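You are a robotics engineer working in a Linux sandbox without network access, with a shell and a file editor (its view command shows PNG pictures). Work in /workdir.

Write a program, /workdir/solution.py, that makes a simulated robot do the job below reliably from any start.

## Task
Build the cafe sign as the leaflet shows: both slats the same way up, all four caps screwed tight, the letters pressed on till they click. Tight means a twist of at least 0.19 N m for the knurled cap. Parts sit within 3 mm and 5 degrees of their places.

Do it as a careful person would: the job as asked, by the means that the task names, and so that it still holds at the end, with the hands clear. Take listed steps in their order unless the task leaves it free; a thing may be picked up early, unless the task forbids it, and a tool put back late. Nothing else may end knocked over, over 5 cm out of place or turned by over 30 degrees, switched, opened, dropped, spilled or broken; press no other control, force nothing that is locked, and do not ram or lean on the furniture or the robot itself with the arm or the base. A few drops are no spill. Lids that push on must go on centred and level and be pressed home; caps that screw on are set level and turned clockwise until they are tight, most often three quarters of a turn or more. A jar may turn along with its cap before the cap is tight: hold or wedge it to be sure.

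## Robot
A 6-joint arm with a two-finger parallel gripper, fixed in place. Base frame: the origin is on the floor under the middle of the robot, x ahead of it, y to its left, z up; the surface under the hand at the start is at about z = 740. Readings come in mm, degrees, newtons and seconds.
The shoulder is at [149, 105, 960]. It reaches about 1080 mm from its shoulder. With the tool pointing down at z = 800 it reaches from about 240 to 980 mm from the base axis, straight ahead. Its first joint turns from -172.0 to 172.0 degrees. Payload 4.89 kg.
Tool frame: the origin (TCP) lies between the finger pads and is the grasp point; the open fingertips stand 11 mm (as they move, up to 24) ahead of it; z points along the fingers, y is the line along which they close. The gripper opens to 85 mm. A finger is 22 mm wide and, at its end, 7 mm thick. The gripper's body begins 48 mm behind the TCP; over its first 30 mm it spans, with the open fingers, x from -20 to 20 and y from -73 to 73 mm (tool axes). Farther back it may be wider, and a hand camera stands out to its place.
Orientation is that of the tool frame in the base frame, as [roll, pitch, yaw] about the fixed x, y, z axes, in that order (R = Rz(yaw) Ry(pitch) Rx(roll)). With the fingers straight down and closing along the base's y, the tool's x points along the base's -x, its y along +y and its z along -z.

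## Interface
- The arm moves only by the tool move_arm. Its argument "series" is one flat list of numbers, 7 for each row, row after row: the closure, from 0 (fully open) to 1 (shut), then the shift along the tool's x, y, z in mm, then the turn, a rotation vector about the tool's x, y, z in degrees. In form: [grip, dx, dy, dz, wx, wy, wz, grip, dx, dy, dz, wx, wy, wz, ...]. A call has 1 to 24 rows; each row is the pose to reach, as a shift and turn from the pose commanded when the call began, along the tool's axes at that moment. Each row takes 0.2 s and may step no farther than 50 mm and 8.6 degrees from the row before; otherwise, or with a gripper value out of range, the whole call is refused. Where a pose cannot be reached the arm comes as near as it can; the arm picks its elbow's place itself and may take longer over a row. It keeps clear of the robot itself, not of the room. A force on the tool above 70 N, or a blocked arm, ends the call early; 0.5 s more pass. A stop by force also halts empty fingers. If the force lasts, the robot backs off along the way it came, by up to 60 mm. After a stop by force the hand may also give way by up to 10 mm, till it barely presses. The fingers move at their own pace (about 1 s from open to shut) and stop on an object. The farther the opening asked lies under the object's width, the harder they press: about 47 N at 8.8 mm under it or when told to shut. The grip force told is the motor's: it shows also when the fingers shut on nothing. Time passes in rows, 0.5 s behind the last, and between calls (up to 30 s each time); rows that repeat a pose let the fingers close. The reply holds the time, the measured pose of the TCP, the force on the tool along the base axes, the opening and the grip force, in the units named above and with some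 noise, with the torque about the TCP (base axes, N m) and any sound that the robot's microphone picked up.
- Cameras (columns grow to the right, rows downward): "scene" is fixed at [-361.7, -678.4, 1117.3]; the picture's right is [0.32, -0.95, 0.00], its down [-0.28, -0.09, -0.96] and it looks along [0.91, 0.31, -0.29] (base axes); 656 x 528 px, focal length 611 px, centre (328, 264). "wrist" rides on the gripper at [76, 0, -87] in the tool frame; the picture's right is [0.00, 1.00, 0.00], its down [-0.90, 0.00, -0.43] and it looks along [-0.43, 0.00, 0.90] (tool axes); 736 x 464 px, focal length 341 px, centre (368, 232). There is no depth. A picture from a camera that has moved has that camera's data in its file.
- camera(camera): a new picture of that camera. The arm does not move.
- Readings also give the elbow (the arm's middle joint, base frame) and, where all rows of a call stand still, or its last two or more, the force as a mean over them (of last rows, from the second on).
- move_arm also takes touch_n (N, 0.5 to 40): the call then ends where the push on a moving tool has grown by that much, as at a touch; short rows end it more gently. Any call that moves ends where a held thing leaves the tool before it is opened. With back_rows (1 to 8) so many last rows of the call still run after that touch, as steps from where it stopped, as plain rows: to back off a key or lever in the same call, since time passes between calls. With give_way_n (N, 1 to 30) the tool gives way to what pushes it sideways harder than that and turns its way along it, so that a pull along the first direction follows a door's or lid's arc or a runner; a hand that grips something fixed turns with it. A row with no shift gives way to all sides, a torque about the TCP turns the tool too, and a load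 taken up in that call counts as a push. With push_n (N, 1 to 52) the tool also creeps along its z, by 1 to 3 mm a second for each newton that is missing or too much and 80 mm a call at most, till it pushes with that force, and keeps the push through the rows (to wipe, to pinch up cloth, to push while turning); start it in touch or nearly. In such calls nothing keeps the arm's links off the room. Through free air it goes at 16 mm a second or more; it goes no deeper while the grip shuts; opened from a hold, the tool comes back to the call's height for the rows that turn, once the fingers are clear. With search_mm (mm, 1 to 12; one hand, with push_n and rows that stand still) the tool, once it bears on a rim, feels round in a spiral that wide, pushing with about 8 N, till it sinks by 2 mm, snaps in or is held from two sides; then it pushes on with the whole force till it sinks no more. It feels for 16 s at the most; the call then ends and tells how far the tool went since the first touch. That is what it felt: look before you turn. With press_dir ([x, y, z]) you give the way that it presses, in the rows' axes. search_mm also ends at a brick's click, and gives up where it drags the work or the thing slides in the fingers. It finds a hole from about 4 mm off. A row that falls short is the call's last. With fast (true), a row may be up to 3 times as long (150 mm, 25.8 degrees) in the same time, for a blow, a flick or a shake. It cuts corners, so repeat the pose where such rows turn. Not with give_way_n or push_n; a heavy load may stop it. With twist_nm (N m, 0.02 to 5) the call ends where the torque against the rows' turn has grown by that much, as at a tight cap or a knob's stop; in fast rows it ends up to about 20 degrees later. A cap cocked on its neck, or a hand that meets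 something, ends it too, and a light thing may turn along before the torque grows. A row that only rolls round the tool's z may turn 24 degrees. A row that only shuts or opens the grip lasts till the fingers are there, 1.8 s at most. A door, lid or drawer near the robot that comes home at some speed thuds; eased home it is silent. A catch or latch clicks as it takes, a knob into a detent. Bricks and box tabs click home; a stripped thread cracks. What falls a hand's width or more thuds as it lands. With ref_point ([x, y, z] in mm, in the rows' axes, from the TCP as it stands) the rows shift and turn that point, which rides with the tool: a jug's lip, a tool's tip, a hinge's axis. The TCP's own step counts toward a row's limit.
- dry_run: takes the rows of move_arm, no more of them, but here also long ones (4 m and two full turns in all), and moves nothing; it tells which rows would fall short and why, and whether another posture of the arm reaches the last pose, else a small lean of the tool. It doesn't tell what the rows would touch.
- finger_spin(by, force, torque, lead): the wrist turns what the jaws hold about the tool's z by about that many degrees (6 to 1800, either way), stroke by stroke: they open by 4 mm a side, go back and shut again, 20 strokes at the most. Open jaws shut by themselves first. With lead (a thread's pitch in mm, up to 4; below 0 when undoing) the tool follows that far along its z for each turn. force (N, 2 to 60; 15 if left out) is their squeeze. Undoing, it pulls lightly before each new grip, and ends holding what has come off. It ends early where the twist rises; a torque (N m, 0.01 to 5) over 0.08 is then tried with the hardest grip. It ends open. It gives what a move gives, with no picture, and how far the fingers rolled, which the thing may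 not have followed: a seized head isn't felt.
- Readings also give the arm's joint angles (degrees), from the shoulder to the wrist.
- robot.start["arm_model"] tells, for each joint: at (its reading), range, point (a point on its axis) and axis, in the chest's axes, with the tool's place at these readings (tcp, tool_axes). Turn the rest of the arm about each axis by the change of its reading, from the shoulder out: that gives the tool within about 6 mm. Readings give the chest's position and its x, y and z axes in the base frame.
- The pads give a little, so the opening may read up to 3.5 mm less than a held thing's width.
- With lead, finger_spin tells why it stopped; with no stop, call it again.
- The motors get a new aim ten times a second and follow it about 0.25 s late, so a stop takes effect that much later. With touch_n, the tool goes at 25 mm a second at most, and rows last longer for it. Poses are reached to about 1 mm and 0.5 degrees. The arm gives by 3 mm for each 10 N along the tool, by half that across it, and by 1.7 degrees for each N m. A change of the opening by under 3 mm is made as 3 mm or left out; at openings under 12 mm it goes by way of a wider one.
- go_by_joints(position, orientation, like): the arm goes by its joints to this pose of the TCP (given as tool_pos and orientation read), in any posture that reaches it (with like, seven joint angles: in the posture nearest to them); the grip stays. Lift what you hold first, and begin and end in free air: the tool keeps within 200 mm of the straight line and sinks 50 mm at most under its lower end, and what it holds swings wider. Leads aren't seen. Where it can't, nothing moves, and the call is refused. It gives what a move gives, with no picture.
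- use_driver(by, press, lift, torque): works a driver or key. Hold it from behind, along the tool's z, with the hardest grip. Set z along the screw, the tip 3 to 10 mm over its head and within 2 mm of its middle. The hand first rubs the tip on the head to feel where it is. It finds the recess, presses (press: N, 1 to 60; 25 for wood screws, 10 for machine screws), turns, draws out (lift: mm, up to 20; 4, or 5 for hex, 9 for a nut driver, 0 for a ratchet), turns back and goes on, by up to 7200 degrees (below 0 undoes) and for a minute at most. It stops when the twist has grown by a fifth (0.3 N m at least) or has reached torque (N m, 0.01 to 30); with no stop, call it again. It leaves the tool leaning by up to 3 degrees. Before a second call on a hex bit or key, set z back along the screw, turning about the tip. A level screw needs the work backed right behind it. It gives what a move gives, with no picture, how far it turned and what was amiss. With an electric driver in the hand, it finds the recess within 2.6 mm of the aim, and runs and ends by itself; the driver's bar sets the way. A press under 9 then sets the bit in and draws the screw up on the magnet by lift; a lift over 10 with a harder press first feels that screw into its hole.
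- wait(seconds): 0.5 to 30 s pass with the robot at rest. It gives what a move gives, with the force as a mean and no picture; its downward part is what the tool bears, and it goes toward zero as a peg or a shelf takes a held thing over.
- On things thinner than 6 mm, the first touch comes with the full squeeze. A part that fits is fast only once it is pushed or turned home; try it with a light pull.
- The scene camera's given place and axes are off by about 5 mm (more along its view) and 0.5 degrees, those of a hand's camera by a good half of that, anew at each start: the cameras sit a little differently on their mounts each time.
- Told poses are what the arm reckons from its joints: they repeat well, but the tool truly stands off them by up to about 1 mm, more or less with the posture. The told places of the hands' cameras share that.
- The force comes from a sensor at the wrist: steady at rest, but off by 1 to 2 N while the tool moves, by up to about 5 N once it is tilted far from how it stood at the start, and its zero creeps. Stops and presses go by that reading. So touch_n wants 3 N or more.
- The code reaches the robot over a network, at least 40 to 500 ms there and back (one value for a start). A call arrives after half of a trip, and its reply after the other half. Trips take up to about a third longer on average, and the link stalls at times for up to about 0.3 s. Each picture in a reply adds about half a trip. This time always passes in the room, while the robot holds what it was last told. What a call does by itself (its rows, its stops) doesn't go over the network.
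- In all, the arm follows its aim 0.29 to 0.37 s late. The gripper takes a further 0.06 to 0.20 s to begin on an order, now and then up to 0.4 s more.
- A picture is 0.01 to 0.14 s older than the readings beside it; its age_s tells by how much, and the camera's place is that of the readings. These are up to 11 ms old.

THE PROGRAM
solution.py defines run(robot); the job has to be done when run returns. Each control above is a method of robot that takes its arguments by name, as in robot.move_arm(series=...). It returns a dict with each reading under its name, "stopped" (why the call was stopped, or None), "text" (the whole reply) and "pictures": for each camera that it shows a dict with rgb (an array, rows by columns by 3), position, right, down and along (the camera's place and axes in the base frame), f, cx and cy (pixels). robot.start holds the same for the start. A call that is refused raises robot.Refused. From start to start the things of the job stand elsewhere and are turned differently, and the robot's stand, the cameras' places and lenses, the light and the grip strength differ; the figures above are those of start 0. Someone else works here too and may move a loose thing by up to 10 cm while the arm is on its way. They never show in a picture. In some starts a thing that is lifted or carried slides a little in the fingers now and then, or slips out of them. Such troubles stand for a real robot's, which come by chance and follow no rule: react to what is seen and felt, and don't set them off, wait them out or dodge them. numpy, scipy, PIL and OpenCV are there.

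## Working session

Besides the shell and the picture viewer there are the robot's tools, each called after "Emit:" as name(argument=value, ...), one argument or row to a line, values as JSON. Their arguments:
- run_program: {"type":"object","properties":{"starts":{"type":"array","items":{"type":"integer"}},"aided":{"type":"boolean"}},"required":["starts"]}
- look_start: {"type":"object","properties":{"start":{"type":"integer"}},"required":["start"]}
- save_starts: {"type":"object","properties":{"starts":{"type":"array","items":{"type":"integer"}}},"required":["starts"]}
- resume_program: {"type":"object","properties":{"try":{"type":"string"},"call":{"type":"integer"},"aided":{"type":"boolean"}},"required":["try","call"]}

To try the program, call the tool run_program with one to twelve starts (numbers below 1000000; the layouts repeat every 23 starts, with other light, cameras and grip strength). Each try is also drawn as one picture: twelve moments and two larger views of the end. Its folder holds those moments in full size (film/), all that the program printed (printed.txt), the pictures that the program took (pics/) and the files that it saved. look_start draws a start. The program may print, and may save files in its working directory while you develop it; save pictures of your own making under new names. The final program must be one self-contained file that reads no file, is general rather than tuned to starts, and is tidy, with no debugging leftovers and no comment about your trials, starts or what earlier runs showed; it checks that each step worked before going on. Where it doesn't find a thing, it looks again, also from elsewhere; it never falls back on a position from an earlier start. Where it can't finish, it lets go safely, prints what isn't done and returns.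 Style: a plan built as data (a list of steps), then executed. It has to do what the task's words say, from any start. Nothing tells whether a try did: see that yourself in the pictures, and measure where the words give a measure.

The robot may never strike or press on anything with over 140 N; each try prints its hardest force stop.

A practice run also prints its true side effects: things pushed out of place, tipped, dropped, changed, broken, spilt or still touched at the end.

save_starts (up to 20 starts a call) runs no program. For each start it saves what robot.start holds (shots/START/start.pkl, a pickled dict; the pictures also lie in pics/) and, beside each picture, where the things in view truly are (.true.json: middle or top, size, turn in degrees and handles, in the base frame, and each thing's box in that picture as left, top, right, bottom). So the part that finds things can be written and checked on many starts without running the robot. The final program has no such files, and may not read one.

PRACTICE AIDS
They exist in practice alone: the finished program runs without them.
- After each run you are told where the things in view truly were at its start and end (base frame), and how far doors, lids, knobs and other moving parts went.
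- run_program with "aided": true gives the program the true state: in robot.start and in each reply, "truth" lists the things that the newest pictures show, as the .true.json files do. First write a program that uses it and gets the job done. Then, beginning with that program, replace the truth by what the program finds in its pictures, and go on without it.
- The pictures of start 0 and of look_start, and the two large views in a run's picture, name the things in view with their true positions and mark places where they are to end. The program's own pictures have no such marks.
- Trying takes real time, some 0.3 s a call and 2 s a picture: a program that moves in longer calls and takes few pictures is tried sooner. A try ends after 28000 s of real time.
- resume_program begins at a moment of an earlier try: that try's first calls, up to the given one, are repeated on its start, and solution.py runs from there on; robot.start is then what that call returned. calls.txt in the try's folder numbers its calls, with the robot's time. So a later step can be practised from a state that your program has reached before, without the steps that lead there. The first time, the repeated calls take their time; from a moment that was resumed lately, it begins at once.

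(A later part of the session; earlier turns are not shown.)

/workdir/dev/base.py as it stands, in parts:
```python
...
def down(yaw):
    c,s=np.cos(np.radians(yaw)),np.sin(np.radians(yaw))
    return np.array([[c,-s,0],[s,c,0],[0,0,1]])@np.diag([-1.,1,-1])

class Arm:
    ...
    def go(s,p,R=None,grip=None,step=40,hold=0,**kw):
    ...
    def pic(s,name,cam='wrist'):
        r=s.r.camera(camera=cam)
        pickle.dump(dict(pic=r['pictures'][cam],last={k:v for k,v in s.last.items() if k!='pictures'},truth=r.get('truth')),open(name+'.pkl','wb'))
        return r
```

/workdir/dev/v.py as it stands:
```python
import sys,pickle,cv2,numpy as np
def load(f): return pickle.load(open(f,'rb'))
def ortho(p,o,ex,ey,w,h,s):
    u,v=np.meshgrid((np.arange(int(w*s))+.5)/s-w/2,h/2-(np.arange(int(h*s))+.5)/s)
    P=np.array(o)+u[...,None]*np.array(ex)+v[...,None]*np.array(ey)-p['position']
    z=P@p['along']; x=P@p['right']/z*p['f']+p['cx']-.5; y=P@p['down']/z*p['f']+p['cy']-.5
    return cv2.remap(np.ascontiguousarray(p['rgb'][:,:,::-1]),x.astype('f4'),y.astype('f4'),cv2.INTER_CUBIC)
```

View /workdir/dev/a.png

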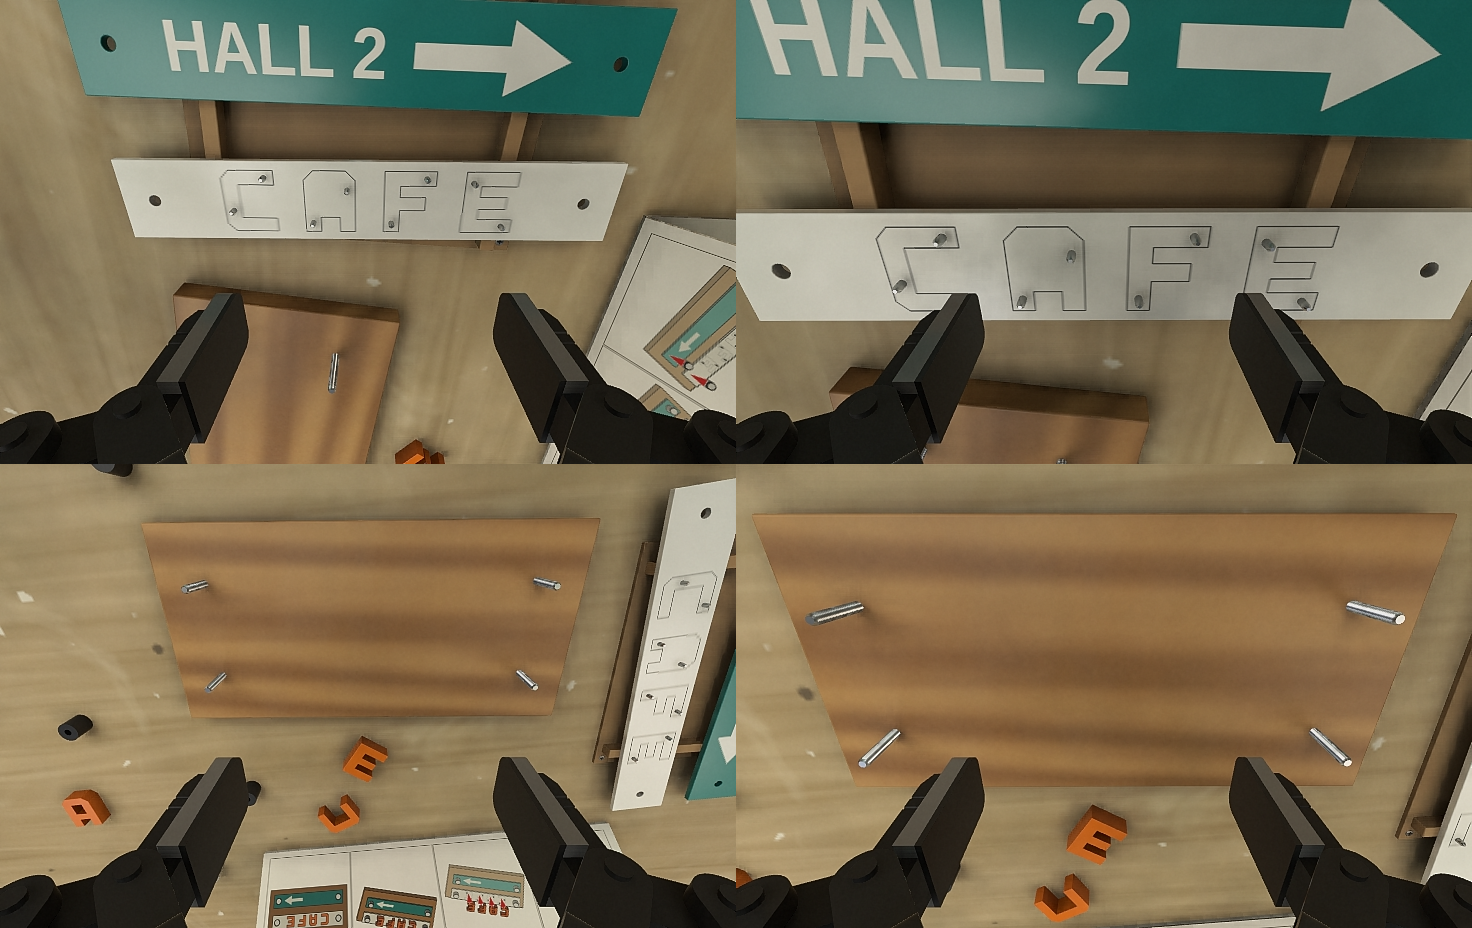

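View /workdir/dev/b.png

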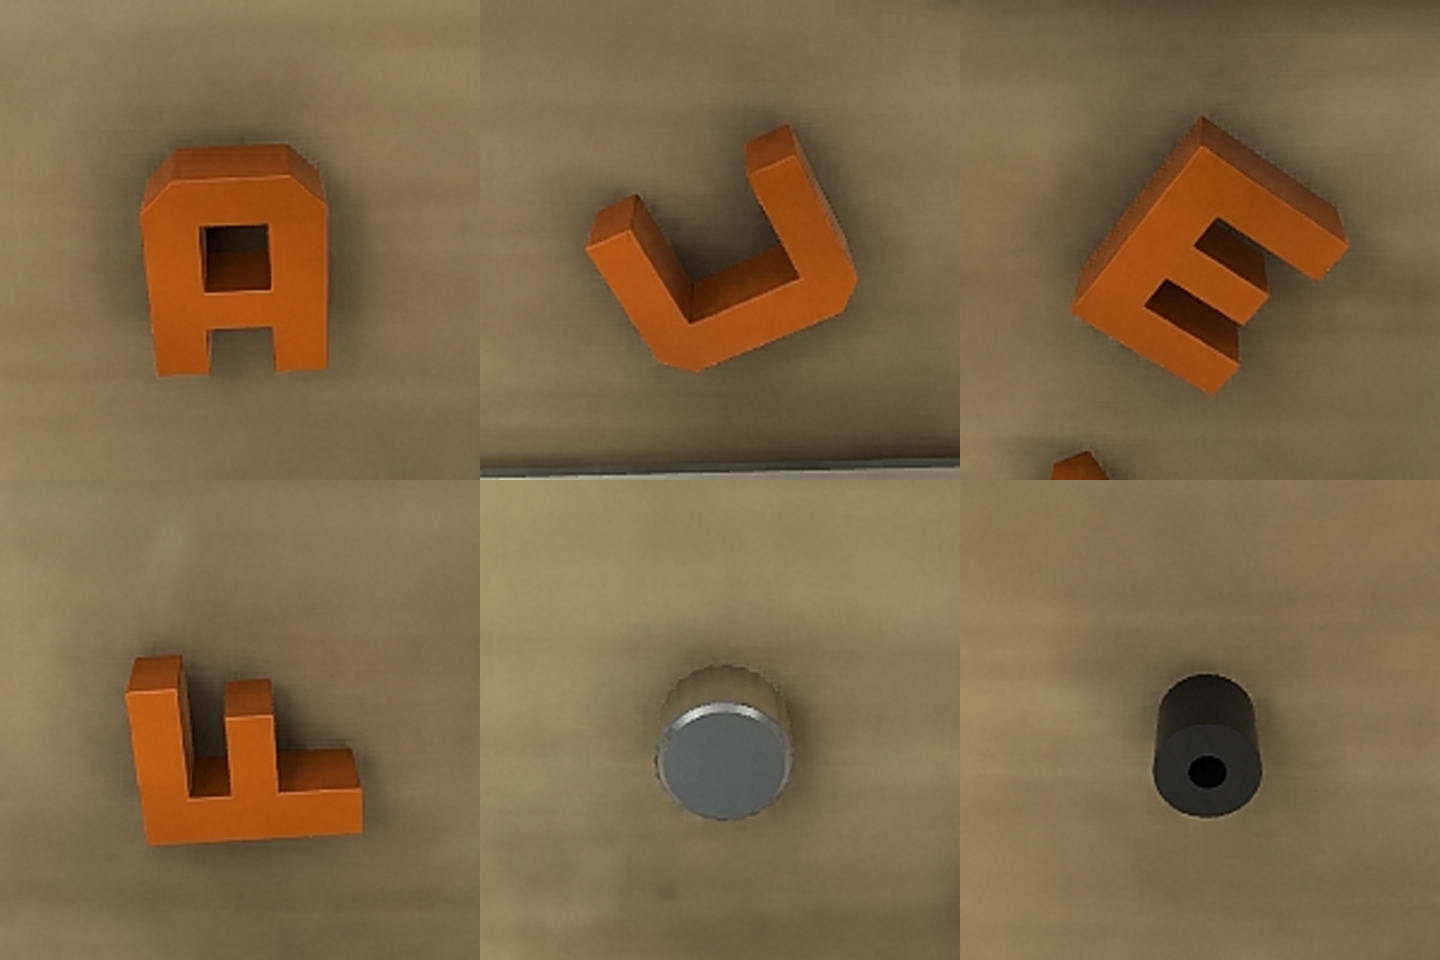

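```bash
cd /workdir; python3 - <<'E'
import sys,json; sys.path.insert(0,'dev')
from v import *
np.set_printoptions(suppress=True,precision=1,linewidth=200)
for s in list(range(25))+[46]:
    d=load(f'shots/{s}/start.pkl'); m=d['arm_model']
    o=np.array(m['point'][0][:2])
    T=json.load(open(f'shots/{s}/pics/000_scene.true.json'))['things']
    out=[];small=[]
    for t in T:
        c=np.array(t['centre'][:2]); a=np.radians(t['yaw']); ex=np.array([np.cos(a),np.sin(a)]); ey=np.array([-ex[1],ex[0]])
        if 'board' in t['name']: out.append(('studs',sorted(int(np.linalg.norm(c+i*135*ex+j*37*ey-o)) for i in(-1,1) for j in (-1,1))))
        elif 'slat' in t['name']: out.append((t['name'][:4],int(np.linalg.norm(c-o))))
        elif 'leaf' not in t['name']: small.append((int(np.linalg.norm(c-o)),t['name'].split()[1][:3],int(np.degrees(np.arctan2(*(c-o)[::-1])))))
    small.sort()
    print(s,o,out,small[0][:2],[x[:2] for x in small[-3:]],'az',min(x[2] for x in small),max(x[2] for x in small), T[0]['foot_top_z'])
print(m)
W=load('runs/004_start3/white_letter_slat120.pkl')['pic']
a=np.radians(4); ex=[np.cos(a),np.sin(a),0]; ey=[-np.sin(a),np.cos(a),0]
i1=ortho(W,[707,361,761],ex,ey,330,70,5)
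W=load('runs/004_start3/white_letter_slat40.pkl')['pic']
i2=ortho(W,[707,361,761],ex,ey,330,70,5)
W=load('runs/004_start3/teal_arrow_slat120.pkl')['pic']
a=np.radians(2); ex=[np.cos(a),np.sin(a),0]; ey=[-np.sin(a),np.cos(a),0]
i3=ortho(W,[700,444,761],ex,ey,330,70,5)
cv2.imwrite('dev/a.png',np.vstack([i1,i2,i3]))
E
```

```text
0 [60.  0.] [('studs', [416, 452, 672, 695]), ('teal', 920), ('whit', 822)] (593, 'e') [(823, 'c'), (858, 'spa'), (873, 'cap')] az -74 -23 [740.0, 792.0]
1 [60.  0.] [('studs', [506, 531, 770, 786]), ('teal', 875), ('whit', 833)] (462, 'cap') [(806, 'spa'), (840, 'c'), (916, 'f')] az 22 47 [740.0, 792.0]
2 [60.  0.] [('studs', [805, 878, 895, 961]), ('teal', 897), ('whit', 858)] (632, 'spa') [(917, 'spa'), (928, 'spa'), (1009, 'f')] az 16 49 [740.0, 792.0]
3 [60.  0.] [('studs', [531, 601, 605, 667]), ('teal', 778), ('whit', 740)] (388, 'cap') [(796, 'c'), (798, 'a'), (886, 'cap')] az -40 6 [740.0, 792.0]
4 [60.  0.] [('studs', [742, 815, 842, 906]), ('teal', 910), ('whit', 885)] (483, 'f') [(839, 'c'), (864, 'spa'), (964, 'cap')] az 21 62 [740.0, 792.0]
5 [60.  0.] [('studs', [441, 486, 681, 712]), ('teal', 842), ('whit', 808)] (456, 'cap') [(812, 'spa'), (863, 'spa'), (893, 'cap')] az -29 6 [740.0, 792.0]
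6 [60.  0.] [('studs', [526, 558, 783, 805]), ('teal', 843), ('whit', 783)] (394, 'spa') [(664, 'cap'), (724, 'f'), (806, 'spa')] az -28 23 [740.0, 792.0]
7 [60.  0.] [('studs', [561, 627, 734, 785]), ('teal', 944), ('whit', 875)] (529, 'spa') [(901, 'c'), (978, 'cap'), (1063, 'spa')] az 24 51 [740.0, 792.0]
8 [60.  0.] [('studs', [702, 724, 776, 795]), ('teal', 852), ('whit', 846)] (497, 'a') [(862, 'c'), (912, 'spa'), (924, 'spa')] az 15 46 [740.0, 792.0]
9 [60.  0.] [('studs', [574, 601, 835, 854]), ('teal', 981), ('whit', 929)] (583, 'cap') [(904, 'spa'), (907, 'e'), (991, 'f')] az 19 53 [740.0, 792.0]
10 [60.  0.] [('studs', [437, 483, 676, 707]), ('teal', 846), ('whit', 789)] (405, 'f') [(795, 'c'), (805, 'spa'), (875, 'a')] az 14 50 [740.0, 792.0]
11 [60.  0.] [('studs', [869, 895, 943, 967]), ('teal', 940), ('whit', 887)] (670, 'f') [(906, 'cap'), (939, 'cap'), (940, 'spa')] az 11 53 [740.0, 792.0]
12 [60.  0.] [('studs', [687, 749, 761, 818]), ('teal', 884), ('whit', 881)] (520, 'cap') [(893, 'cap'), (918, 'cap'), (958, 'a')] az 16 53 [740.0, 792.0]
13 [60.  0.] [('studs', [487, 534, 723, 756]), ('teal', 939), ('whit', 878)] (507, 'spa') [(898, 'c'), (902, 'cap'), (1039, 'a')] az 12 55 [740.0, 792.0]
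14 [60.  0.] [('studs', [686, 758, 797, 860]), ('teal', 872), ('whit', 814)] (513, 'cap') [(856, 'spa'), (925, 'cap'), (970, 'e')] az 15 61 [740.0, 792.0]
15 [60.  0.] [('studs', [665, 738, 763, 828]), ('teal', 891), ('whit', 863)] (392, 'c') [(847, 'spa'), (857, 'f'), (861, 'a')] az 14 67 [740.0, 792.0]
16 [60.  0.] [('studs', [557, 630, 672, 733]), ('teal', 821), ('whit', 754)] (432, 'spa') [(802, 'spa'), (810, 'a'), (852, 'cap')] az 19 47 [740.0, 792.0]
17 [60.  0.] [('studs', [667, 670, 740, 742]), ('teal', 849), ('whit', 837)] (481, 'spa') [(901, 'e'), (906, 'cap'), (949, 'a')] az 12 50 [740.0, 792.0]
18 [60.  0.] [('studs', [462, 506, 704, 733]), ('teal', 903), ('whit', 865)] (593, 'spa') [(872, 'c'), (872, 'spa'), (976, 'spa')] az 17 64 [740.0, 792.0]
19 [60.  0.] [('studs', [469, 484, 737, 747]), ('teal', 870), ('whit', 815)] (602, 'cap') [(888, 'c'), (899, 'a'), (1048, 'spa')] az 9 51 [740.0, 792.0]
20 [60.  0.] [('studs', [712, 752, 786, 822]), ('teal', 803), ('whit', 798)] (536, 'cap') [(885, 'cap'), (890, 'spa'), (932, 'spa')] az 0 34 [740.0, 792.0]
21 [60.  0.] [('studs', [552, 561, 821, 828]), ('teal', 826), ('whit', 798)] (472, 'cap') [(832, 'f'), (884, 'cap'), (1039, 'c')] az 3 36 [740.0, 792.0]
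22 [60.  0.] [('studs', [680, 734, 754, 803]), ('teal', 903), ('whit', 875)] (602, 'spa') [(857, 'spa'), (888, 'a'), (922, 'c')] az 8 58 [740.0, 792.0]
23 [60.  0.] [('studs', [416, 452, 672, 695]), ('teal', 920), ('whit', 822)] (593, 'e') [(823, 'c'), (858, 'spa'), (873, 'cap')] az -74 -23 [740.0, 792.0]
24 [60.  0.] [('studs', [506, 531, 770, 786]), ('teal', 875), ('whit', 833)] (462, 'cap') [(806, 'spa'), (840, 'c'), (916, 'f')] az 22 47 [740.0, 792.0]
46 [60.  0.] [('studs', [416, 452, 672, 695]), ('teal', 920), ('whit', 822)] (593, 'e') [(823, 'c'), (858, 'spa'), (873, 'cap')] az -74 -23 [740.0, 792.0]
{'at': [-88.22, 16.34, 0.0, 83.69, 100.1, 89.96, -88.19], 'range': [[-170.0, 170.0], [-95.0, 112.0], [0.0, 0.0], [2.0, 164.0], [-66.0, 273.0], [-170.0, 170.0], [-175.0, 175.0]], 'point': [[60.0, 0.0, 0.0], [197.9, 4.3, 0.0], [197.9, 4.3, 0.0], [70.7, -119.3, 407.8], [82.7, -505.1, 339.6], [209.6, -501.2, 339.6], [212.8, -601.2, 239.7]], 'axis': [[0.0, 0.0, 1.0], [0.9995, 0.0311, 0.0], [0.0, 0.0, 0.0], [0.9995, 0.0311, 0.0], [-0.9995, -0.0311, 0.0], [-0.0311, 0.9995, -0.0013], [0.0007, -0.0013, -1.0]], 'slides': [False, False, False, False, False, False, False], 'tcp': [212.9, -601.4, 97.7], 'tool_axes': [[-1.0, 0.0005, -0.0007], [0.0005, 1.0, -0.0013], [0.0007, -0.0013, -1.0]]}
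```

View /workdir/dev/a.png

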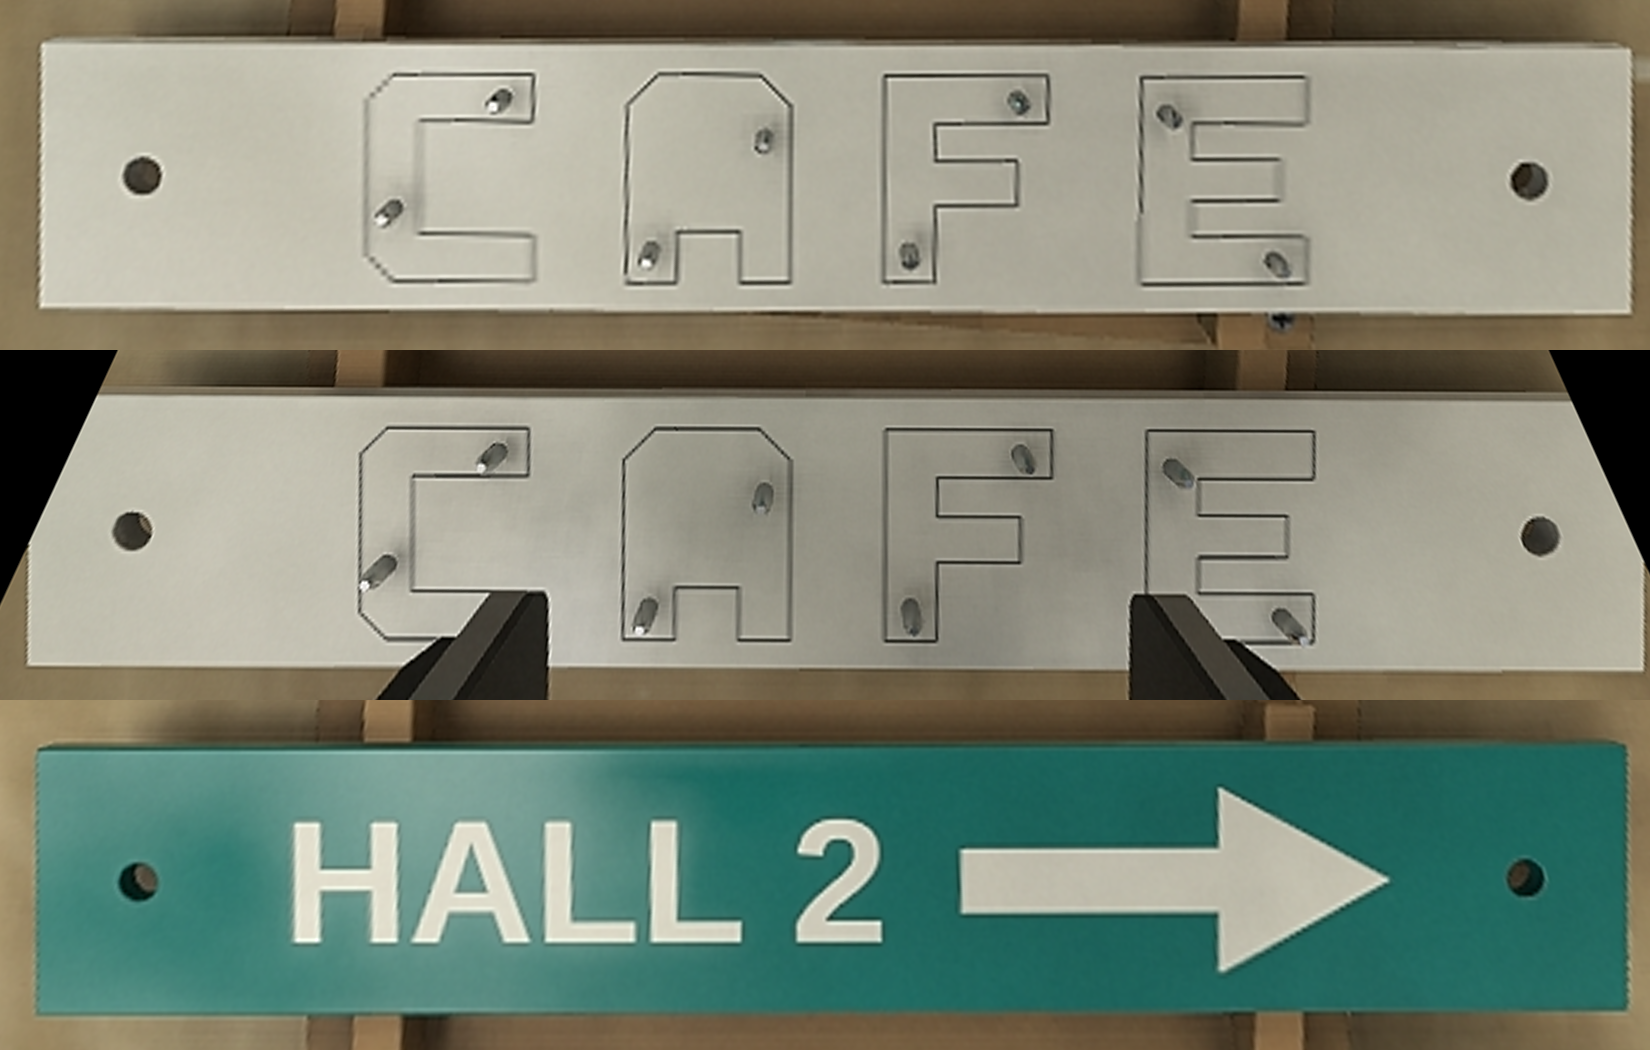

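```bash
cd /workdir; cat dev/base.py > solution.py; cat >> solution.py <<'E'

def run(robot):
    np.set_printoptions(suppress=True,precision=2,linewidth=200)
    a=Arm(robot)
    T={}
    for t in robot.start['truth']: T.setdefault(t['name'],[]).append(t)
    c=np.array(T['sign backboard'][0]['centre']); c[2]=758
    def err(p,R): return np.r_[a.p-p,Rot.from_matrix(a.R@R.T).as_rotvec(degrees=True)]
    k=0
    for yaw,h in [(-5,200),(85,200),(160,200),(160,100),(85,260),(-5,100),(-95,200),(-95,60),(-5,300)]:
        p=c+[0,0,h]; R=down(yaw)
        a.go(p,R); s=str(err(p,R))
        if k<4:
          for i in range(3):
            a.go(p,R); s+=str(err(p,R))
          print(s)
        a.pic(f'cal{k}'); k+=1
    for tx,ty in [(25,0),(-25,0),(0,25),(0,-15)]:
        R=Rot.from_euler('xy',[tx,ty],degrees=True).as_matrix()@down(-5)
        a.go(c-150*R[:,2],R,hold=2); a.pic(f'cal{k}'); k+=1
    an=np.radians(-95); ex=np.array([np.cos(an),np.sin(an),0]); ey=np.array([-ex[1],ex[0],0])
    s=c+135*ex-37*ey
    a.go(s+[0,0,120],down(0))
    for yaw in (0,90):
        a.go(s+[0,0,45],down(yaw),hold=2); a.pic(f'stud{yaw}')
    a.go(s+[0,0,120],down(0))
    p=np.array([430,150,800.]); a.go(p+[0,0,80],down(0)); a.go(p,down(0),hold=2)
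    print('small steps')
    p0=a.p
    for d in [(.2,0,0)]*5+[(-.2,0,0)]*6+[(0,.2,0)]*5+[(0,-.2,0)]*6:
        a.last=robot.move_arm(series=[0,*d,0,0,0]); print(d,a.p-p0,a.last['orientation'])
    for g in (0,.2,.4,.55,.7,.8,1):
        a.go([430,150,775],down(0),grip=g,hold=4); a.pic(f'fing{int(g*100)}')
        r=a.go([430,150,745],down(0),step=1.3,touch_n=4); print(g,r['width'],r['tool_pos'],r['force'],r['stopped'])
    a.go([430,150,850],down(0),grip=1)
    q=c-100*ey; q[2]=850; a.go(q,down(-5)); q[2]=768; a.go(q,down(-5))
    for i in range(3):
        q=q+20*ey; r=a.go(q,down(-5),step=3); print(r['tool_pos'],r['force'],r['stopped'])
        break
    q=q-10*ey; a.go(q); q[2]=900; a.go(q)
    q=c-195*ex+16*ey; q[2]=900; a.go(q,down(-5)); q[2]=768; a.go(q,down(-5))
    for i in range(3):
        q=q+25*ex; r=a.go(q,down(-5),step=3); print(r['tool_pos'],r['force'],r['stopped'])
    q=q-10*ex; a.go(q); q[2]=900; a.go(q)
E
```

```text
(no output)
```

Emit:
run_program(
  starts=[3],
  aided=true,
)

```text
start 3: the program ran to its end; ended at 164 s after 102 calls; force stops 0; side effects: none; picture: runs/005_start3/film.png
truly, at the start (base frame, mm): sign backboard middle [639.0, 96.0, 766.0], turned -95.0 degrees; sign spacer middle [812.0, -54.0, 750.0], turned -131.0 degrees; sign spacer middle [498.0, -82.0, 750.0], turned -5.0 degrees; sign spacer middle [543.0, -260.0, 750.0], turned 168.0 degrees; sign spacer middle [713.0, -210.0, 750.0], turned -73.0 degrees; teal arrow slat middle [700.0, 444.0, 758.0], turned 2.0 degrees; white letter slat middle [707.0, 361.0, 761.0], turned 4.0 degrees; knurled cap middle [518.0, -392.0, 748.0], turned 132.0 degrees; knurled cap middle [428.0, -125.0, 748.0], turned -53.0 degrees; knurled cap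 middle [936.0, -135.0, 748.0], turned 90.0 degrees; knurled cap middle [567.0, -320.0, 748.0], turned -130.0 degrees; raised f letter middle [627.0, -398.0, 747.0], turned -176.0 degrees; raised e letter middle [780.0, 78.0, 747.0], turned 54.0 degrees; raised c letter middle [855.0, 42.0, 747.0], turned -153.0 degrees; raised a letter middle [819.0, -249.0, 747.0], turned 93.0 degrees; sign leaflet middle [1002.0, 151.0, 873.0], turned -88.0 degrees
truly, at the end (base frame, mm): sign backboard middle [646.0, 27.0, 766.0], turned -95.0 degrees; sign spacer middle [812.0, -54.0, 750.0], turned -131.0 degrees; sign spacer middle [498.0, -82.0, 750.0], turned -5.0 degrees; sign spacer middle [543.0, -260.0, 750.0], turned 168.0 degrees; sign spacer middle [713.0, -210.0, 750.0], turned -73.0 degrees; teal arrow slat middle [700.0, 444.0, 758.0], turned 2.0 degrees; white letter slat middle [707.0, 361.0, 761.0], turned 4.0 degrees; knurled cap middle [518.0, -392.0, 748.0], turned 132.0 degrees; knurled cap middle [428.0, -125.0, 748.0], turned -53.0 degrees; knurled cap middle [936.0, -135.0, 748.0], turned 90.0 degrees; knurled cap middle [567.0, -320.0, 748.0], turned -130.0 degrees; raised f letter middle [627.0, -398.0, 747.0], turned -176.0 degrees; raised e letter middle [780.0, 78.0, 747.0], turned 54.0 degrees; raised c letter middle [855.0, 42.0, 747.0], turned -153.0 degrees; raised a letter middle [819.0, -249.0, 747.0], turned 93.0 degrees; sign leaflet middle [1002.0, 151.0, 873.0], turned -88.0 degrees
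, 0.0, 179.9]
(0.2, 0, 0) [ 0.  -0.1  0. ] [179.7, 0.0, 179.9]
(0.2, 0, 0) [ 0.  -0.1 -0.1] [179.7, 0.0, 179.9]
(-0.2, 0, 0) [ 0.  -0.1 -0.1] [179.7, 0.0, 179.9]
(-0.2, 0, 0) [ 0.  -0.1 -0.1] [179.7, 0.0, 179.9]
(-0.2, 0, 0) [ 0.  -0.1  0. ] [179.7, 0.0, 179.9]
(-0.2, 0, 0) [ 0.  -0.1  0. ] [179.7, 0.0, 179.9]
(-0.2, 0, 0) [ 0.  -0.1  0. ] [179.7, 0.0, 179.9]
(-0.2, 0, 0) [ 0.  -0.1 -0.1] [179.7, 0.0, 179.9]
(0, 0.2, 0) [ 0.  -0.1 -0.1] [179.7, 0.0, 179.9]
(0, 0.2, 0) [ 0.  -0.1 -0.1] [179.7, 0.0, 179.9]
(0, 0.2, 0) [ 0.5  0.7 -0.1] [179.7, 0.0, 179.9]
(0, 0.2, 0) [0.5 0.6 0. ] [179.7, 0.0, 179.9]
(0, 0.2, 0) [0.5 0.6 0. ] [179.7, 0.0, 179.9]
(0, -0.2, 0) [0.5 0.6 0. ] [179.7, 0.0, 179.9]
(0, -0.2, 0) [0.5 0.7 0. ] [179.7, 0.0, 179.9]
(0, -0.2, 0) [0.5 0.7 0. ] [179.7, 0.0, 179.9]
(0, -0.2, 0) [-0.1 -0.3  0. ] [179.7, 0.0, 179.9]
(0, -0.2, 0) [-0.1 -0.3  0. ] [179.7, 0.0, 179.9]
(0, -0.2, 0) [-0.1 -0.3  0. ] [179.7, 0.0, 179.9]
0 85.2 [430.5, 149.7, 750.9] [0.0, 0.2, 0.7] stopped in row 21: the force on the tool changed by as much as was asked; the commanded pose now lies on the row's line, as far along as the tool got
0.2 68.4 [430.3, 150.4, 756.8] [-0.7, -0.1, 0.9] stopped in row 16: the force on the tool changed by as much as was asked; the commanded pose now lies on the row's line, as far along as the tool got
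0.4 51.2 [430.0, 150.0, 761.0] [-0.7, -0.2, 0.4] stopped in row 13: the force on the tool changed by as much as was asked; the commanded pose now lies on the row's line, as far along as the tool got
0.55 38.4 [430.3, 149.6, 762.7] [-1.1, 0.3, 1.0] stopped in row 12: the force on the tool changed by as much as was asked; the commanded pose now lies on the row's line, as far along as the tool got
0.7 25.2 [429.8, 150.4, 763.9] [-0.5, 0.2, 0.1] stopped in row 11: the force on the tool changed by as much as was asked; the commanded pose now lies on the row's line, as far along as the tool got
0.8 17.2 [430.5, 150.0, 764.5] [-0.8, 0.5, 0.4] stopped in row 11: the force on the tool changed by as much as was asked; the commanded pose now lies on the row's line, as far along as the tool got
1 0.0 [430.1, 150.2, 763.9] [-1.0, 0.1, 0.5] stopped in row 11: the force on the tool changed by as much as was asked; the commanded pose now lies on the row's line, as far along as the tool got
[558.1, 103.6, 767.5] [-5.9, 1.0, 2.0] None
[669.4, 265.9, 769.0] [0.2, 7.3, 2.3] None
[668.0, 239.8, 768.7] [-0.2, 6.2, 2.3] None
[665.0, 213.6, 767.6] [-0.1, 7.1, 1.9] None
```

```bash
cd /workdir; head -9 runs/005_start3/printed.txt; python3 - <<'E'
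import sys; sys.path.insert(0,'dev')
from v import *
g=lambda n: load(f'runs/005_start3/{n}.pkl')['pic']['rgb'][:,:,::-1]
L=[cv2.resize(g(n)[170:330,288:448],None,fx=2.3,fy=2.9,interpolation=cv2.INTER_CUBIC) for n in ['stud0','stud90']]
L=[cv2.resize(g(n)[195:311,322:414],None,fx=4,fy=4,interpolation=cv2.INTER_CUBIC) for n in ['stud0','stud90']]
cv2.imwrite('dev/a.png',np.vstack([np.hstack([g('fing40'),g('fing80')]),np.hstack([g('fing100')]+L)]))
E
```

```text
[ 0.4  -0.1  -0.3  -0.1   0.01  0.1 ][ 0.3   0.2   0.   -0.11 -0.09  0.1 ][ 0.3   0.2   0.   -0.11 -0.09  0.1 ][-1.2   0.1   0.    0.23  0.28 -0.4 ]
[ 0.2  -0.4   0.3   0.11  0.09  0.3 ][ 0.1  -0.3   0.4  -0.24 -0.38 -0.4 ][ 0.   -0.2  -0.6   0.1  -0.01  0.1 ][ 0.4   0.7   0.4   0.1  -0.01  0.2 ]
[-0.2  -0.3   0.   -0.03  0.22  0.  ][-0.2  -0.3   0.1   0.07  0.19 -0.2 ][ 0.9   1.1   0.1  -0.29 -0.21  0.4 ][-0.8  -0.6  -0.2   0.07  0.19 -0.2 ]
[ 0.4   0.2  -0.2   0.12 -0.26 -0.2 ][ 0.3   0.1   0.1   0.08 -0.35 -0.2 ][0.4  0.2  0.1  0.04 0.41 0.3 ][-0.7   0.1   0.1  -0.32  0.01 -0.2 ]
small steps
(0.2, 0, 0) [ 0.  -0.1 -0.1] [179.7, 0.0, 179.9]
(0.2, 0, 0) [ 0.  -0.1  0. ] [179.7, 0.0, 179.9]
(0.2, 0, 0) [ 0.  -0.1  0. ] [179.7, 0.0, 179.9]
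(0.2, 0, 0) [ 0.  -0.1  0. ] [179.7, 0.0, 179.9]
```

View /workdir/dev/a.png

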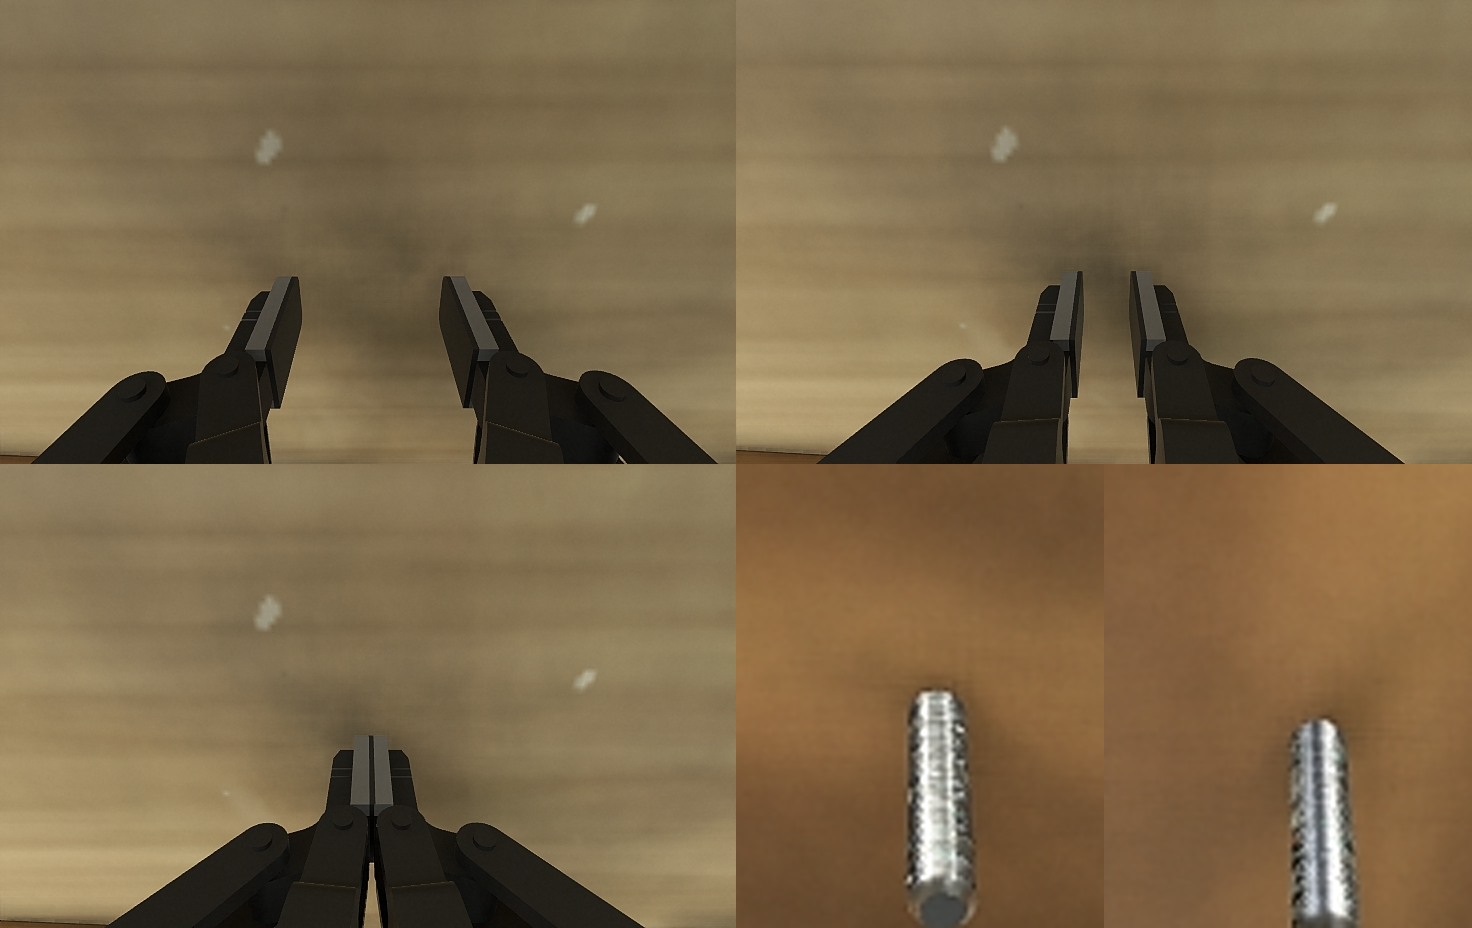

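```bash
cd /workdir; cat > dev/cal1.py <<'E'
import sys; sys.path.insert(0,'dev')
from v import *
from scipy.spatial.transform import Rotation as Rot
from scipy.optimize import least_squares
from scipy.ndimage import gaussian_filter1d
np.set_printoptions(suppress=True,precision=3,linewidth=200)
for s in (0,1,2,3,4):
    d=load(f'shots/{s}/start.pkl'); p=d['pictures']['wrist']; R=Rot.from_euler('xyz',d['orientation'],degrees=True).as_matrix()
    print(s,R.T@(p['position']-d['tool_pos']),R.T@p['along'],R.T@p['right'],p['f'])
V=[load(f'runs/005_start3/cal{k}.pkl')['pic'] for k in range(13)]
def proj(p,P,c):
    R=np.c_[p['right'],p['down'],p['along']]
    Q=((P-p['position'])@R-c[:3])@Rot.from_rotvec(c[3:6],degrees=True).as_matrix()
    x=Q[:,:2]/Q[:,2:]; x=x*(1+c[7]*(x**2).sum(1,keepdims=True))
    return x*p['f']*(1+c[6])+[p['cx']-.5+c[8],p['cy']-.5+c[9]]
t=np.linspace(-.97,.97,60); t2=np.linspace(-.95,.95,30)
U=np.vstack([np.c_[t,t*0+1],np.c_[t,t*0-1],np.c_[t2*0+1,t2],np.c_[t2*0-1,t2]]); TT=np.vstack([[[1,0]]*120,[[0,1]]*60])*.001
def model(b,U):
    a=np.radians(b[2]); R=np.array([[np.cos(a),-np.sin(a)],[np.sin(a),np.cos(a)]])
    return np.c_[(U*[b[4],b[5]])@R.T+b[:2],np.full(len(U),b[3])]
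x=np.r_[np.zeros(10),639,96,-95,758,175,85]; x[2]=4
def solve(x,free,obs):
    def res(y):
        z=x.copy(); z[free]=y
        return np.concatenate([((proj(p,model(z[10:],U[i]),z[:10])-q)*n).sum(1) for p,i,q,n in obs])
    r=least_squares(res,x[free],loss='cauchy',f_scale=.3,x_scale='jac'); z=x.copy(); z[free]=r.x
    return z,r.fun
for rng in (8,5,3,2,2):
    obs=[]
    for p in V:
        uv=proj(p,model(x[10:],U),x[:10]); tg=proj(p,model(x[10:],U+TT),x[:10])-uv; tg/=np.linalg.norm(tg,axis=1)[:,None]; n=tg[:,::-1]*[1,-1]
        s=np.arange(-rng-3,rng+3.01,.25); im=p['rgb'].astype('f4')
        pr=np.mean([cv2.remap(im,(uv[:,None]+s[:,None]*n[:,None]+k*tg[:,None]).astype('f4'),None,cv2.INTER_CUBIC) for k in (-2,-1,0,1,2)],0)
        g=np.linalg.norm(gaussian_filter1d(pr,2.5,axis=1,order=1),axis=2)*4; g[:,abs(s)>rng]*=0
        j=g.argmax(1); i=np.arange(len(j)); a,b,c=g[i,j-1],g[i,j],g[i,(j+1)%len(s)]
        o=s[j]+.125*(a-c)/(a-2*b+c-1e-9)
        ok=(uv[:,0]>10)&(uv[:,0]<725)&(uv[:,1]>10)&((uv[:,1]<285)|((abs(uv[:,0]-370)<115)&(uv[:,1]<450)))&(b>4)&(a>0)&(c>0)
        obs.append((p,i[ok],(uv+o[:,None]*n)[ok],n[ok]))
    x,f=solve(x,[0,1,2,3,4,5,6,7,10,11,12,13,14,15],obs); print(x,np.median(abs(f)),len(f))
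for free in ([0,1,2,3,4,5,10,11,12,13,14,15],[0,1,2,3,4,5,6,10,11,12,13,14,15],[0,1,2,3,4,5,7,10,11,12,13,14,15],list(range(16))):
    x0=x.copy(); x0[6:10]=0
    z,f=solve(x0,free,obs); print(z,np.median(abs(f)))
k=0
for o in obs: print(len(o[1]),np.median(abs(f[k:k+len(o[1])])).round(2),end='; '); k+=len(o[1])
E
python3 dev/cal1.py
```

```text
0 [ 76.153  -1.9   -87.667] [-0.431 -0.001  0.902] [-0.001  1.     0.   ] 341.2
1 [ 76.147  -1.847 -87.536] [-0.429  0.     0.903] [ 0.001  1.    -0.   ] 341.2
2 [ 77.547  -0.736 -87.335] [-0.43  -0.001  0.903] [-0.001  1.     0.001] 341.2
3 [ 74.954   0.469 -87.369] [-0.431 -0.     0.902] [0.001 1.    0.001] 341.2
4 [ 74.847  -0.5   -87.631] [-0.43  -0.     0.903] [-0.  1.  0.] 341.2
[ -1.129  -0.539   6.259   0.278  -0.      0.301   0.003  -0.      0.      0.    640.163  97.131 -94.788 758.169 173.128  83.741] 0.32160871936664376 1805
[ -1.247  -0.5     6.155   0.286   0.013   0.329   0.003   0.      0.      0.    640.156  97.134 -94.813 758.112 173.15   83.74 ] 0.31311707781007053 1819
[ -1.239  -0.505   6.152   0.284   0.012   0.33    0.003   0.      0.      0.    640.158  97.136 -94.815 758.116 173.186  83.755] 0.31454787038219373 1824
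[ -1.222  -0.51    6.168   0.282   0.01    0.327   0.003   0.      0.      0.    640.158  97.136 -94.813 758.129 173.173  83.751] 0.30955084900374097 1820
[ -1.23   -0.51    6.164   0.282   0.011   0.326   0.003   0.      0.      0.    640.158  97.136 -94.812 758.126 173.179  83.753] 0.31026423544186454 1820
[ -1.188  -0.63    6.112   0.237  -0.      0.355   0.      0.      0.      0.    640.151  97.145 -94.848 758.22  173.647  83.984] 0.31401180015427455
[ -1.221  -0.516   6.191   0.281   0.01    0.326   0.003   0.      0.      0.    640.157  97.136 -94.812 758.127 173.187  83.754] 0.30972900469406595
[ -1.172  -0.646   6.294   0.236  -0.002   0.35    0.     -0.001   0.      0.    640.15   97.144 -94.844 758.184 173.638  83.953] 0.31404046126327434
[ -1.263  -0.209   7.033  -0.237   0.037   0.233   0.007  -0.     -0.043   4.371 640.171  97.223 -94.75  757.777 171.892  82.986] 0.27224624079808524
180 0.33; 129 0.21; 159 0.35; 119 0.3; 132 0.23; 129 0.28; 129 0.2; 40 0.58; 180 0.25; 152 0.39; 148 0.19; 143 0.33; 180 0.27; 
```

```bash
cd /workdir; cat >> dev/v.py <<'E'
from scipy.spatial.transform import Rotation as Rot
def fix(p,c=(-1.19,-.63,6.11,.237,0,.355)):
    p=dict(p); R=np.c_[p['right'],p['down'],p['along']]
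    p['position']=p['position']+R@np.array(c[:3]); R=R@Rot.from_rotvec(c[3:],degrees=True).as_matrix()
    p['right'],p['down'],p['along']=R.T; return p
E
python3 - <<'E'
import sys; sys.path.insert(0,'dev')
from v import *
from scipy.signal import find_peaks
from scipy.ndimage import gaussian_filter1d as gf
np.set_printoptions(suppress=True,precision=2,linewidth=200)
def ax(y): a=np.radians(y); return [np.cos(a),np.sin(a),0],[-np.sin(a),np.cos(a),0]
W=fix(load('runs/004_start3/white_letter_slat40.pkl')['pic'])
S=10
im=ortho(W,[707.8,361.5,761],*ax(3.55),330,70,S).astype('f4').mean(2)
def row(y,im=im,w=330,h=70,step=False):
    r=im[int((h/2-y)*S)-5:int((h/2-y)*S)+5].mean(0); r=abs(gf(r,2,order=1))*10 if step else -gf(r,1.5)
    return (find_peaks(r,prominence=15)[0]+.5)/S-w/2
def col(x,im=im,w=330,h=70,step=False):
    r=im[:,int((w/2+x)*S)-5:int((w/2+x)*S)+5].mean(1); r=abs(gf(r,2,order=1))*10 if step else -gf(r,1.5)
    return h/2-(find_peaks(r,prominence=15)[0]+.5)/S
for y in (18,12,6,0,-6,-12,-18): print('y',y,row(y))
for x in (-55,-25,28,36,75,90): print('x',x,col(x))
print('steps',row(0,step=True)[[0,1,2,-3,-2,-1]],col(-135,step=True),col(135,step=True))
W=fix(load('runs/004_start3/teal_arrow_slat120.pkl')['pic'])
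t=ortho(W,[700.5,444,761],*ax(1.85),330,70,S); tg=t.astype('f4')[:,:,2]
for y in (10,5,0,-10): print('y',y,row(y,tg,step=True))
for x in (-135,-103,-95,-35,-25,40,70,80,135): print('x',x,col(x,tg,step=True))
L=[]
for n,c,y in [('c',[855,42],-153),('a',[819,-249],93),('f',[627,-398],-176),('e',[780,78],54)]:
    W=fix(load(f'runs/004_start3/raised_{n}_letter50.pkl')['pic']); o=ortho(W,c+[755],*ax(y),44,52,S); L.append(o); g=o.astype('f4')[:,:,2]*2
    print(n,[row(y,g,44,52,True) for y in (15,5,0,-15)],[col(x,g,44,52,True) for x in (-10,3)])
cv2.imwrite('dev/a.png',np.hstack(L))
E
```

```text
y 18 [-87.45 -62.25 -58.55 -36.35 -12.65   9.55  41.15  59.25  91.25]
y 12 [-90.35 -66.25 -58.45 -40.35  -8.55   9.55  37.35  41.15  59.25  66.45  91.25]
y 6 [-90.35 -80.45 -40.35 -13.95  -8.55   9.55  19.35  59.25  69.15]
y 0 [-131.25  -90.35  -80.35  -40.45   -8.65    9.45   35.15   59.25   86.05  131.45]
y -6 [-90.35 -83.75 -80.55 -40.35  -8.55   9.55  19.35  59.25  69.05]
y -12 [-90.35 -55.45 -40.35 -35.35 -30.75 -18.55  -8.65   9.45  14.25  19.35  59.35  86.45  91.05]
y -18 [-87.35 -62.85 -55.05 -40.45 -38.35 -35.95 -30.65 -18.55  -8.75   9.55  15.05  19.25  56.55  85.15  87.65  91.15]
x -55 [ 28.25  10.95 -22.75 -25.55]
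x -25 [ 28.15  19.95   1.65 -10.15]
x 28 [ 27.95  19.85  10.65   3.25  -5.45 -26.15]
x 36 [ 27.85  19.75  15.05  10.65   2.65 -26.15]
x 75 [ 27.75  19.65  10.45   3.55   0.95  -4.35  -7.55 -11.35 -20.45]
x 90 [ 27.65  26.05  19.55  10.45   9.15 -11.35 -19.05 -20.65 -26.55]
steps [-152.35 -137.25 -129.85  136.75  138.15  152.15] [ 27.85  26.25   3.75  -1.65  -2.95 -25.15 -25.85] [ 27.15  25.35   4.05   3.35  -4.05  -4.95 -25.15 -25.85]
y 10 [-154.35 -104.35  -99.35  -89.45  -84.55  -73.55  -66.65  -55.85  -50.75  -36.05  -35.25  -30.25   -4.65    7.15   74.95   76.15   89.85  154.45]
y 5 [-154.25 -104.35  -99.45  -90.45  -89.55  -84.45  -76.35  -75.45  -70.85  -69.25  -64.75  -55.85  -50.85  -35.25  -34.25  -30.15   -6.75   -1.85    4.15    5.05    7.75    9.05   24.75   99.25
  154.55]
y 0 [-154.35 -138.35 -134.75 -131.55 -130.75 -104.25  -84.45  -77.25  -72.65  -67.65  -62.95  -55.85  -50.85  -35.35  -31.25  -30.25    0.25    6.85   24.85  107.95  130.15  130.95  131.85  135.05
  138.25  139.05  154.45]
y -10 [-154.35 -104.45  -99.35  -89.35  -84.35  -80.95  -75.95  -64.45  -59.35  -55.75  -39.45  -38.35  -37.25  -36.35  -35.45  -17.85   -7.05    9.35   74.85   90.95  154.35]
x -135 [ 26.35  25.55  24.85   3.95   2.85  -0.05  -3.45 -25.65]
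x -103 [ 28.35  26.35  25.55  24.75  11.55  10.65 -10.75 -11.65 -25.85]
x -95 [ 26.65  25.55  24.75   3.25   2.45   1.55  -0.65  -1.55 -24.25 -25.15 -26.15]
x -35 [ 27.95  26.45  25.35  24.55  11.55 -11.85 -12.75 -25.85]
x -25 [ 28.05  26.45  25.35  24.55  -6.95  -7.85 -11.85 -12.75 -25.85]
x 40 [ 26.25  24.95   5.95   5.05  -6.55 -25.55]
x 70 [ 26.85  26.15  24.95   5.95   4.95  -6.55 -25.05]
x 80 [ 26.75  26.05  24.95  15.15 -15.85 -24.95 -25.75 -26.55]
x 135 [ 25.65   4.35   3.55   2.65  -0.35  -3.55  -4.45 -25.85]
c [array([-17.15,  14.05,  14.75,  18.85]), array([-17.15,  -8.15,  -7.35,   0.15,   8.45,  13.85,  17.75]), array([-17.25,  -8.15,  -7.35,  -3.75,  -0.15,   9.65]), array([-16.85,  13.65,  14.35,  17.15,  19.15])] [array([ 20.45, -19.95]), array([ 20.05,  11.95,  11.25,   6.75,   3.05, -10.75, -20.95, -22.85, -24.35])]
a [array([-15.35, -13.75,  12.95,  14.55,  15.55,  19.25]), array([-16.05,  -6.25,  -5.15,  -2.75,   5.65,  15.65]), array([-16.05,  -7.05,  -6.35,  -5.55,   5.75,  15.65]), array([-15.95,  -6.65,  -5.65,   5.65,  15.35])] [array([ 25.05,  22.75,  18.45,  17.75, -20.45, -21.45]), array([ 24.75,  23.45,  21.05,  18.45,  17.95,  17.35,   9.55,   4.75,  -3.35,  -4.05, -11.15, -20.65])]
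f [array([-17.25,  13.25,  13.85,  14.45,  17.35,  20.05,  20.65,  21.15]), array([-17.25,  -8.15,  -7.45,   0.35,   1.45,  13.65,  16.35]), array([-17.35,   7.65,   8.35,  12.85,  14.65,  16.95]), array([-17.45,  -8.15,  -7.45,   0.35,   0.95,   1.45,   2.95,   6.05])] [array([ 19.25, -20.55, -25.25]), array([19.15, 10.55,  8.85,  7.85,  2.75, -5.65, -8.45, -9.95])]
e [array([-17.65, -14.45, -13.85,  17.15]), array([-17.75, -14.65, -13.95,  -4.75,   9.85]), array([-17.75, -15.65, -14.65, -13.95,  12.15]), array([-17.15, -16.15, -14.85,  17.05])] [array([ 24.75,  23.95,  23.35,  22.75,  19.15, -20.55]), array([ 23.25,  22.65,  19.05,  18.35,  10.25,   8.95,   3.25,  -3.95,  -4.75, -11.75, -12.55, -20.75])]
```

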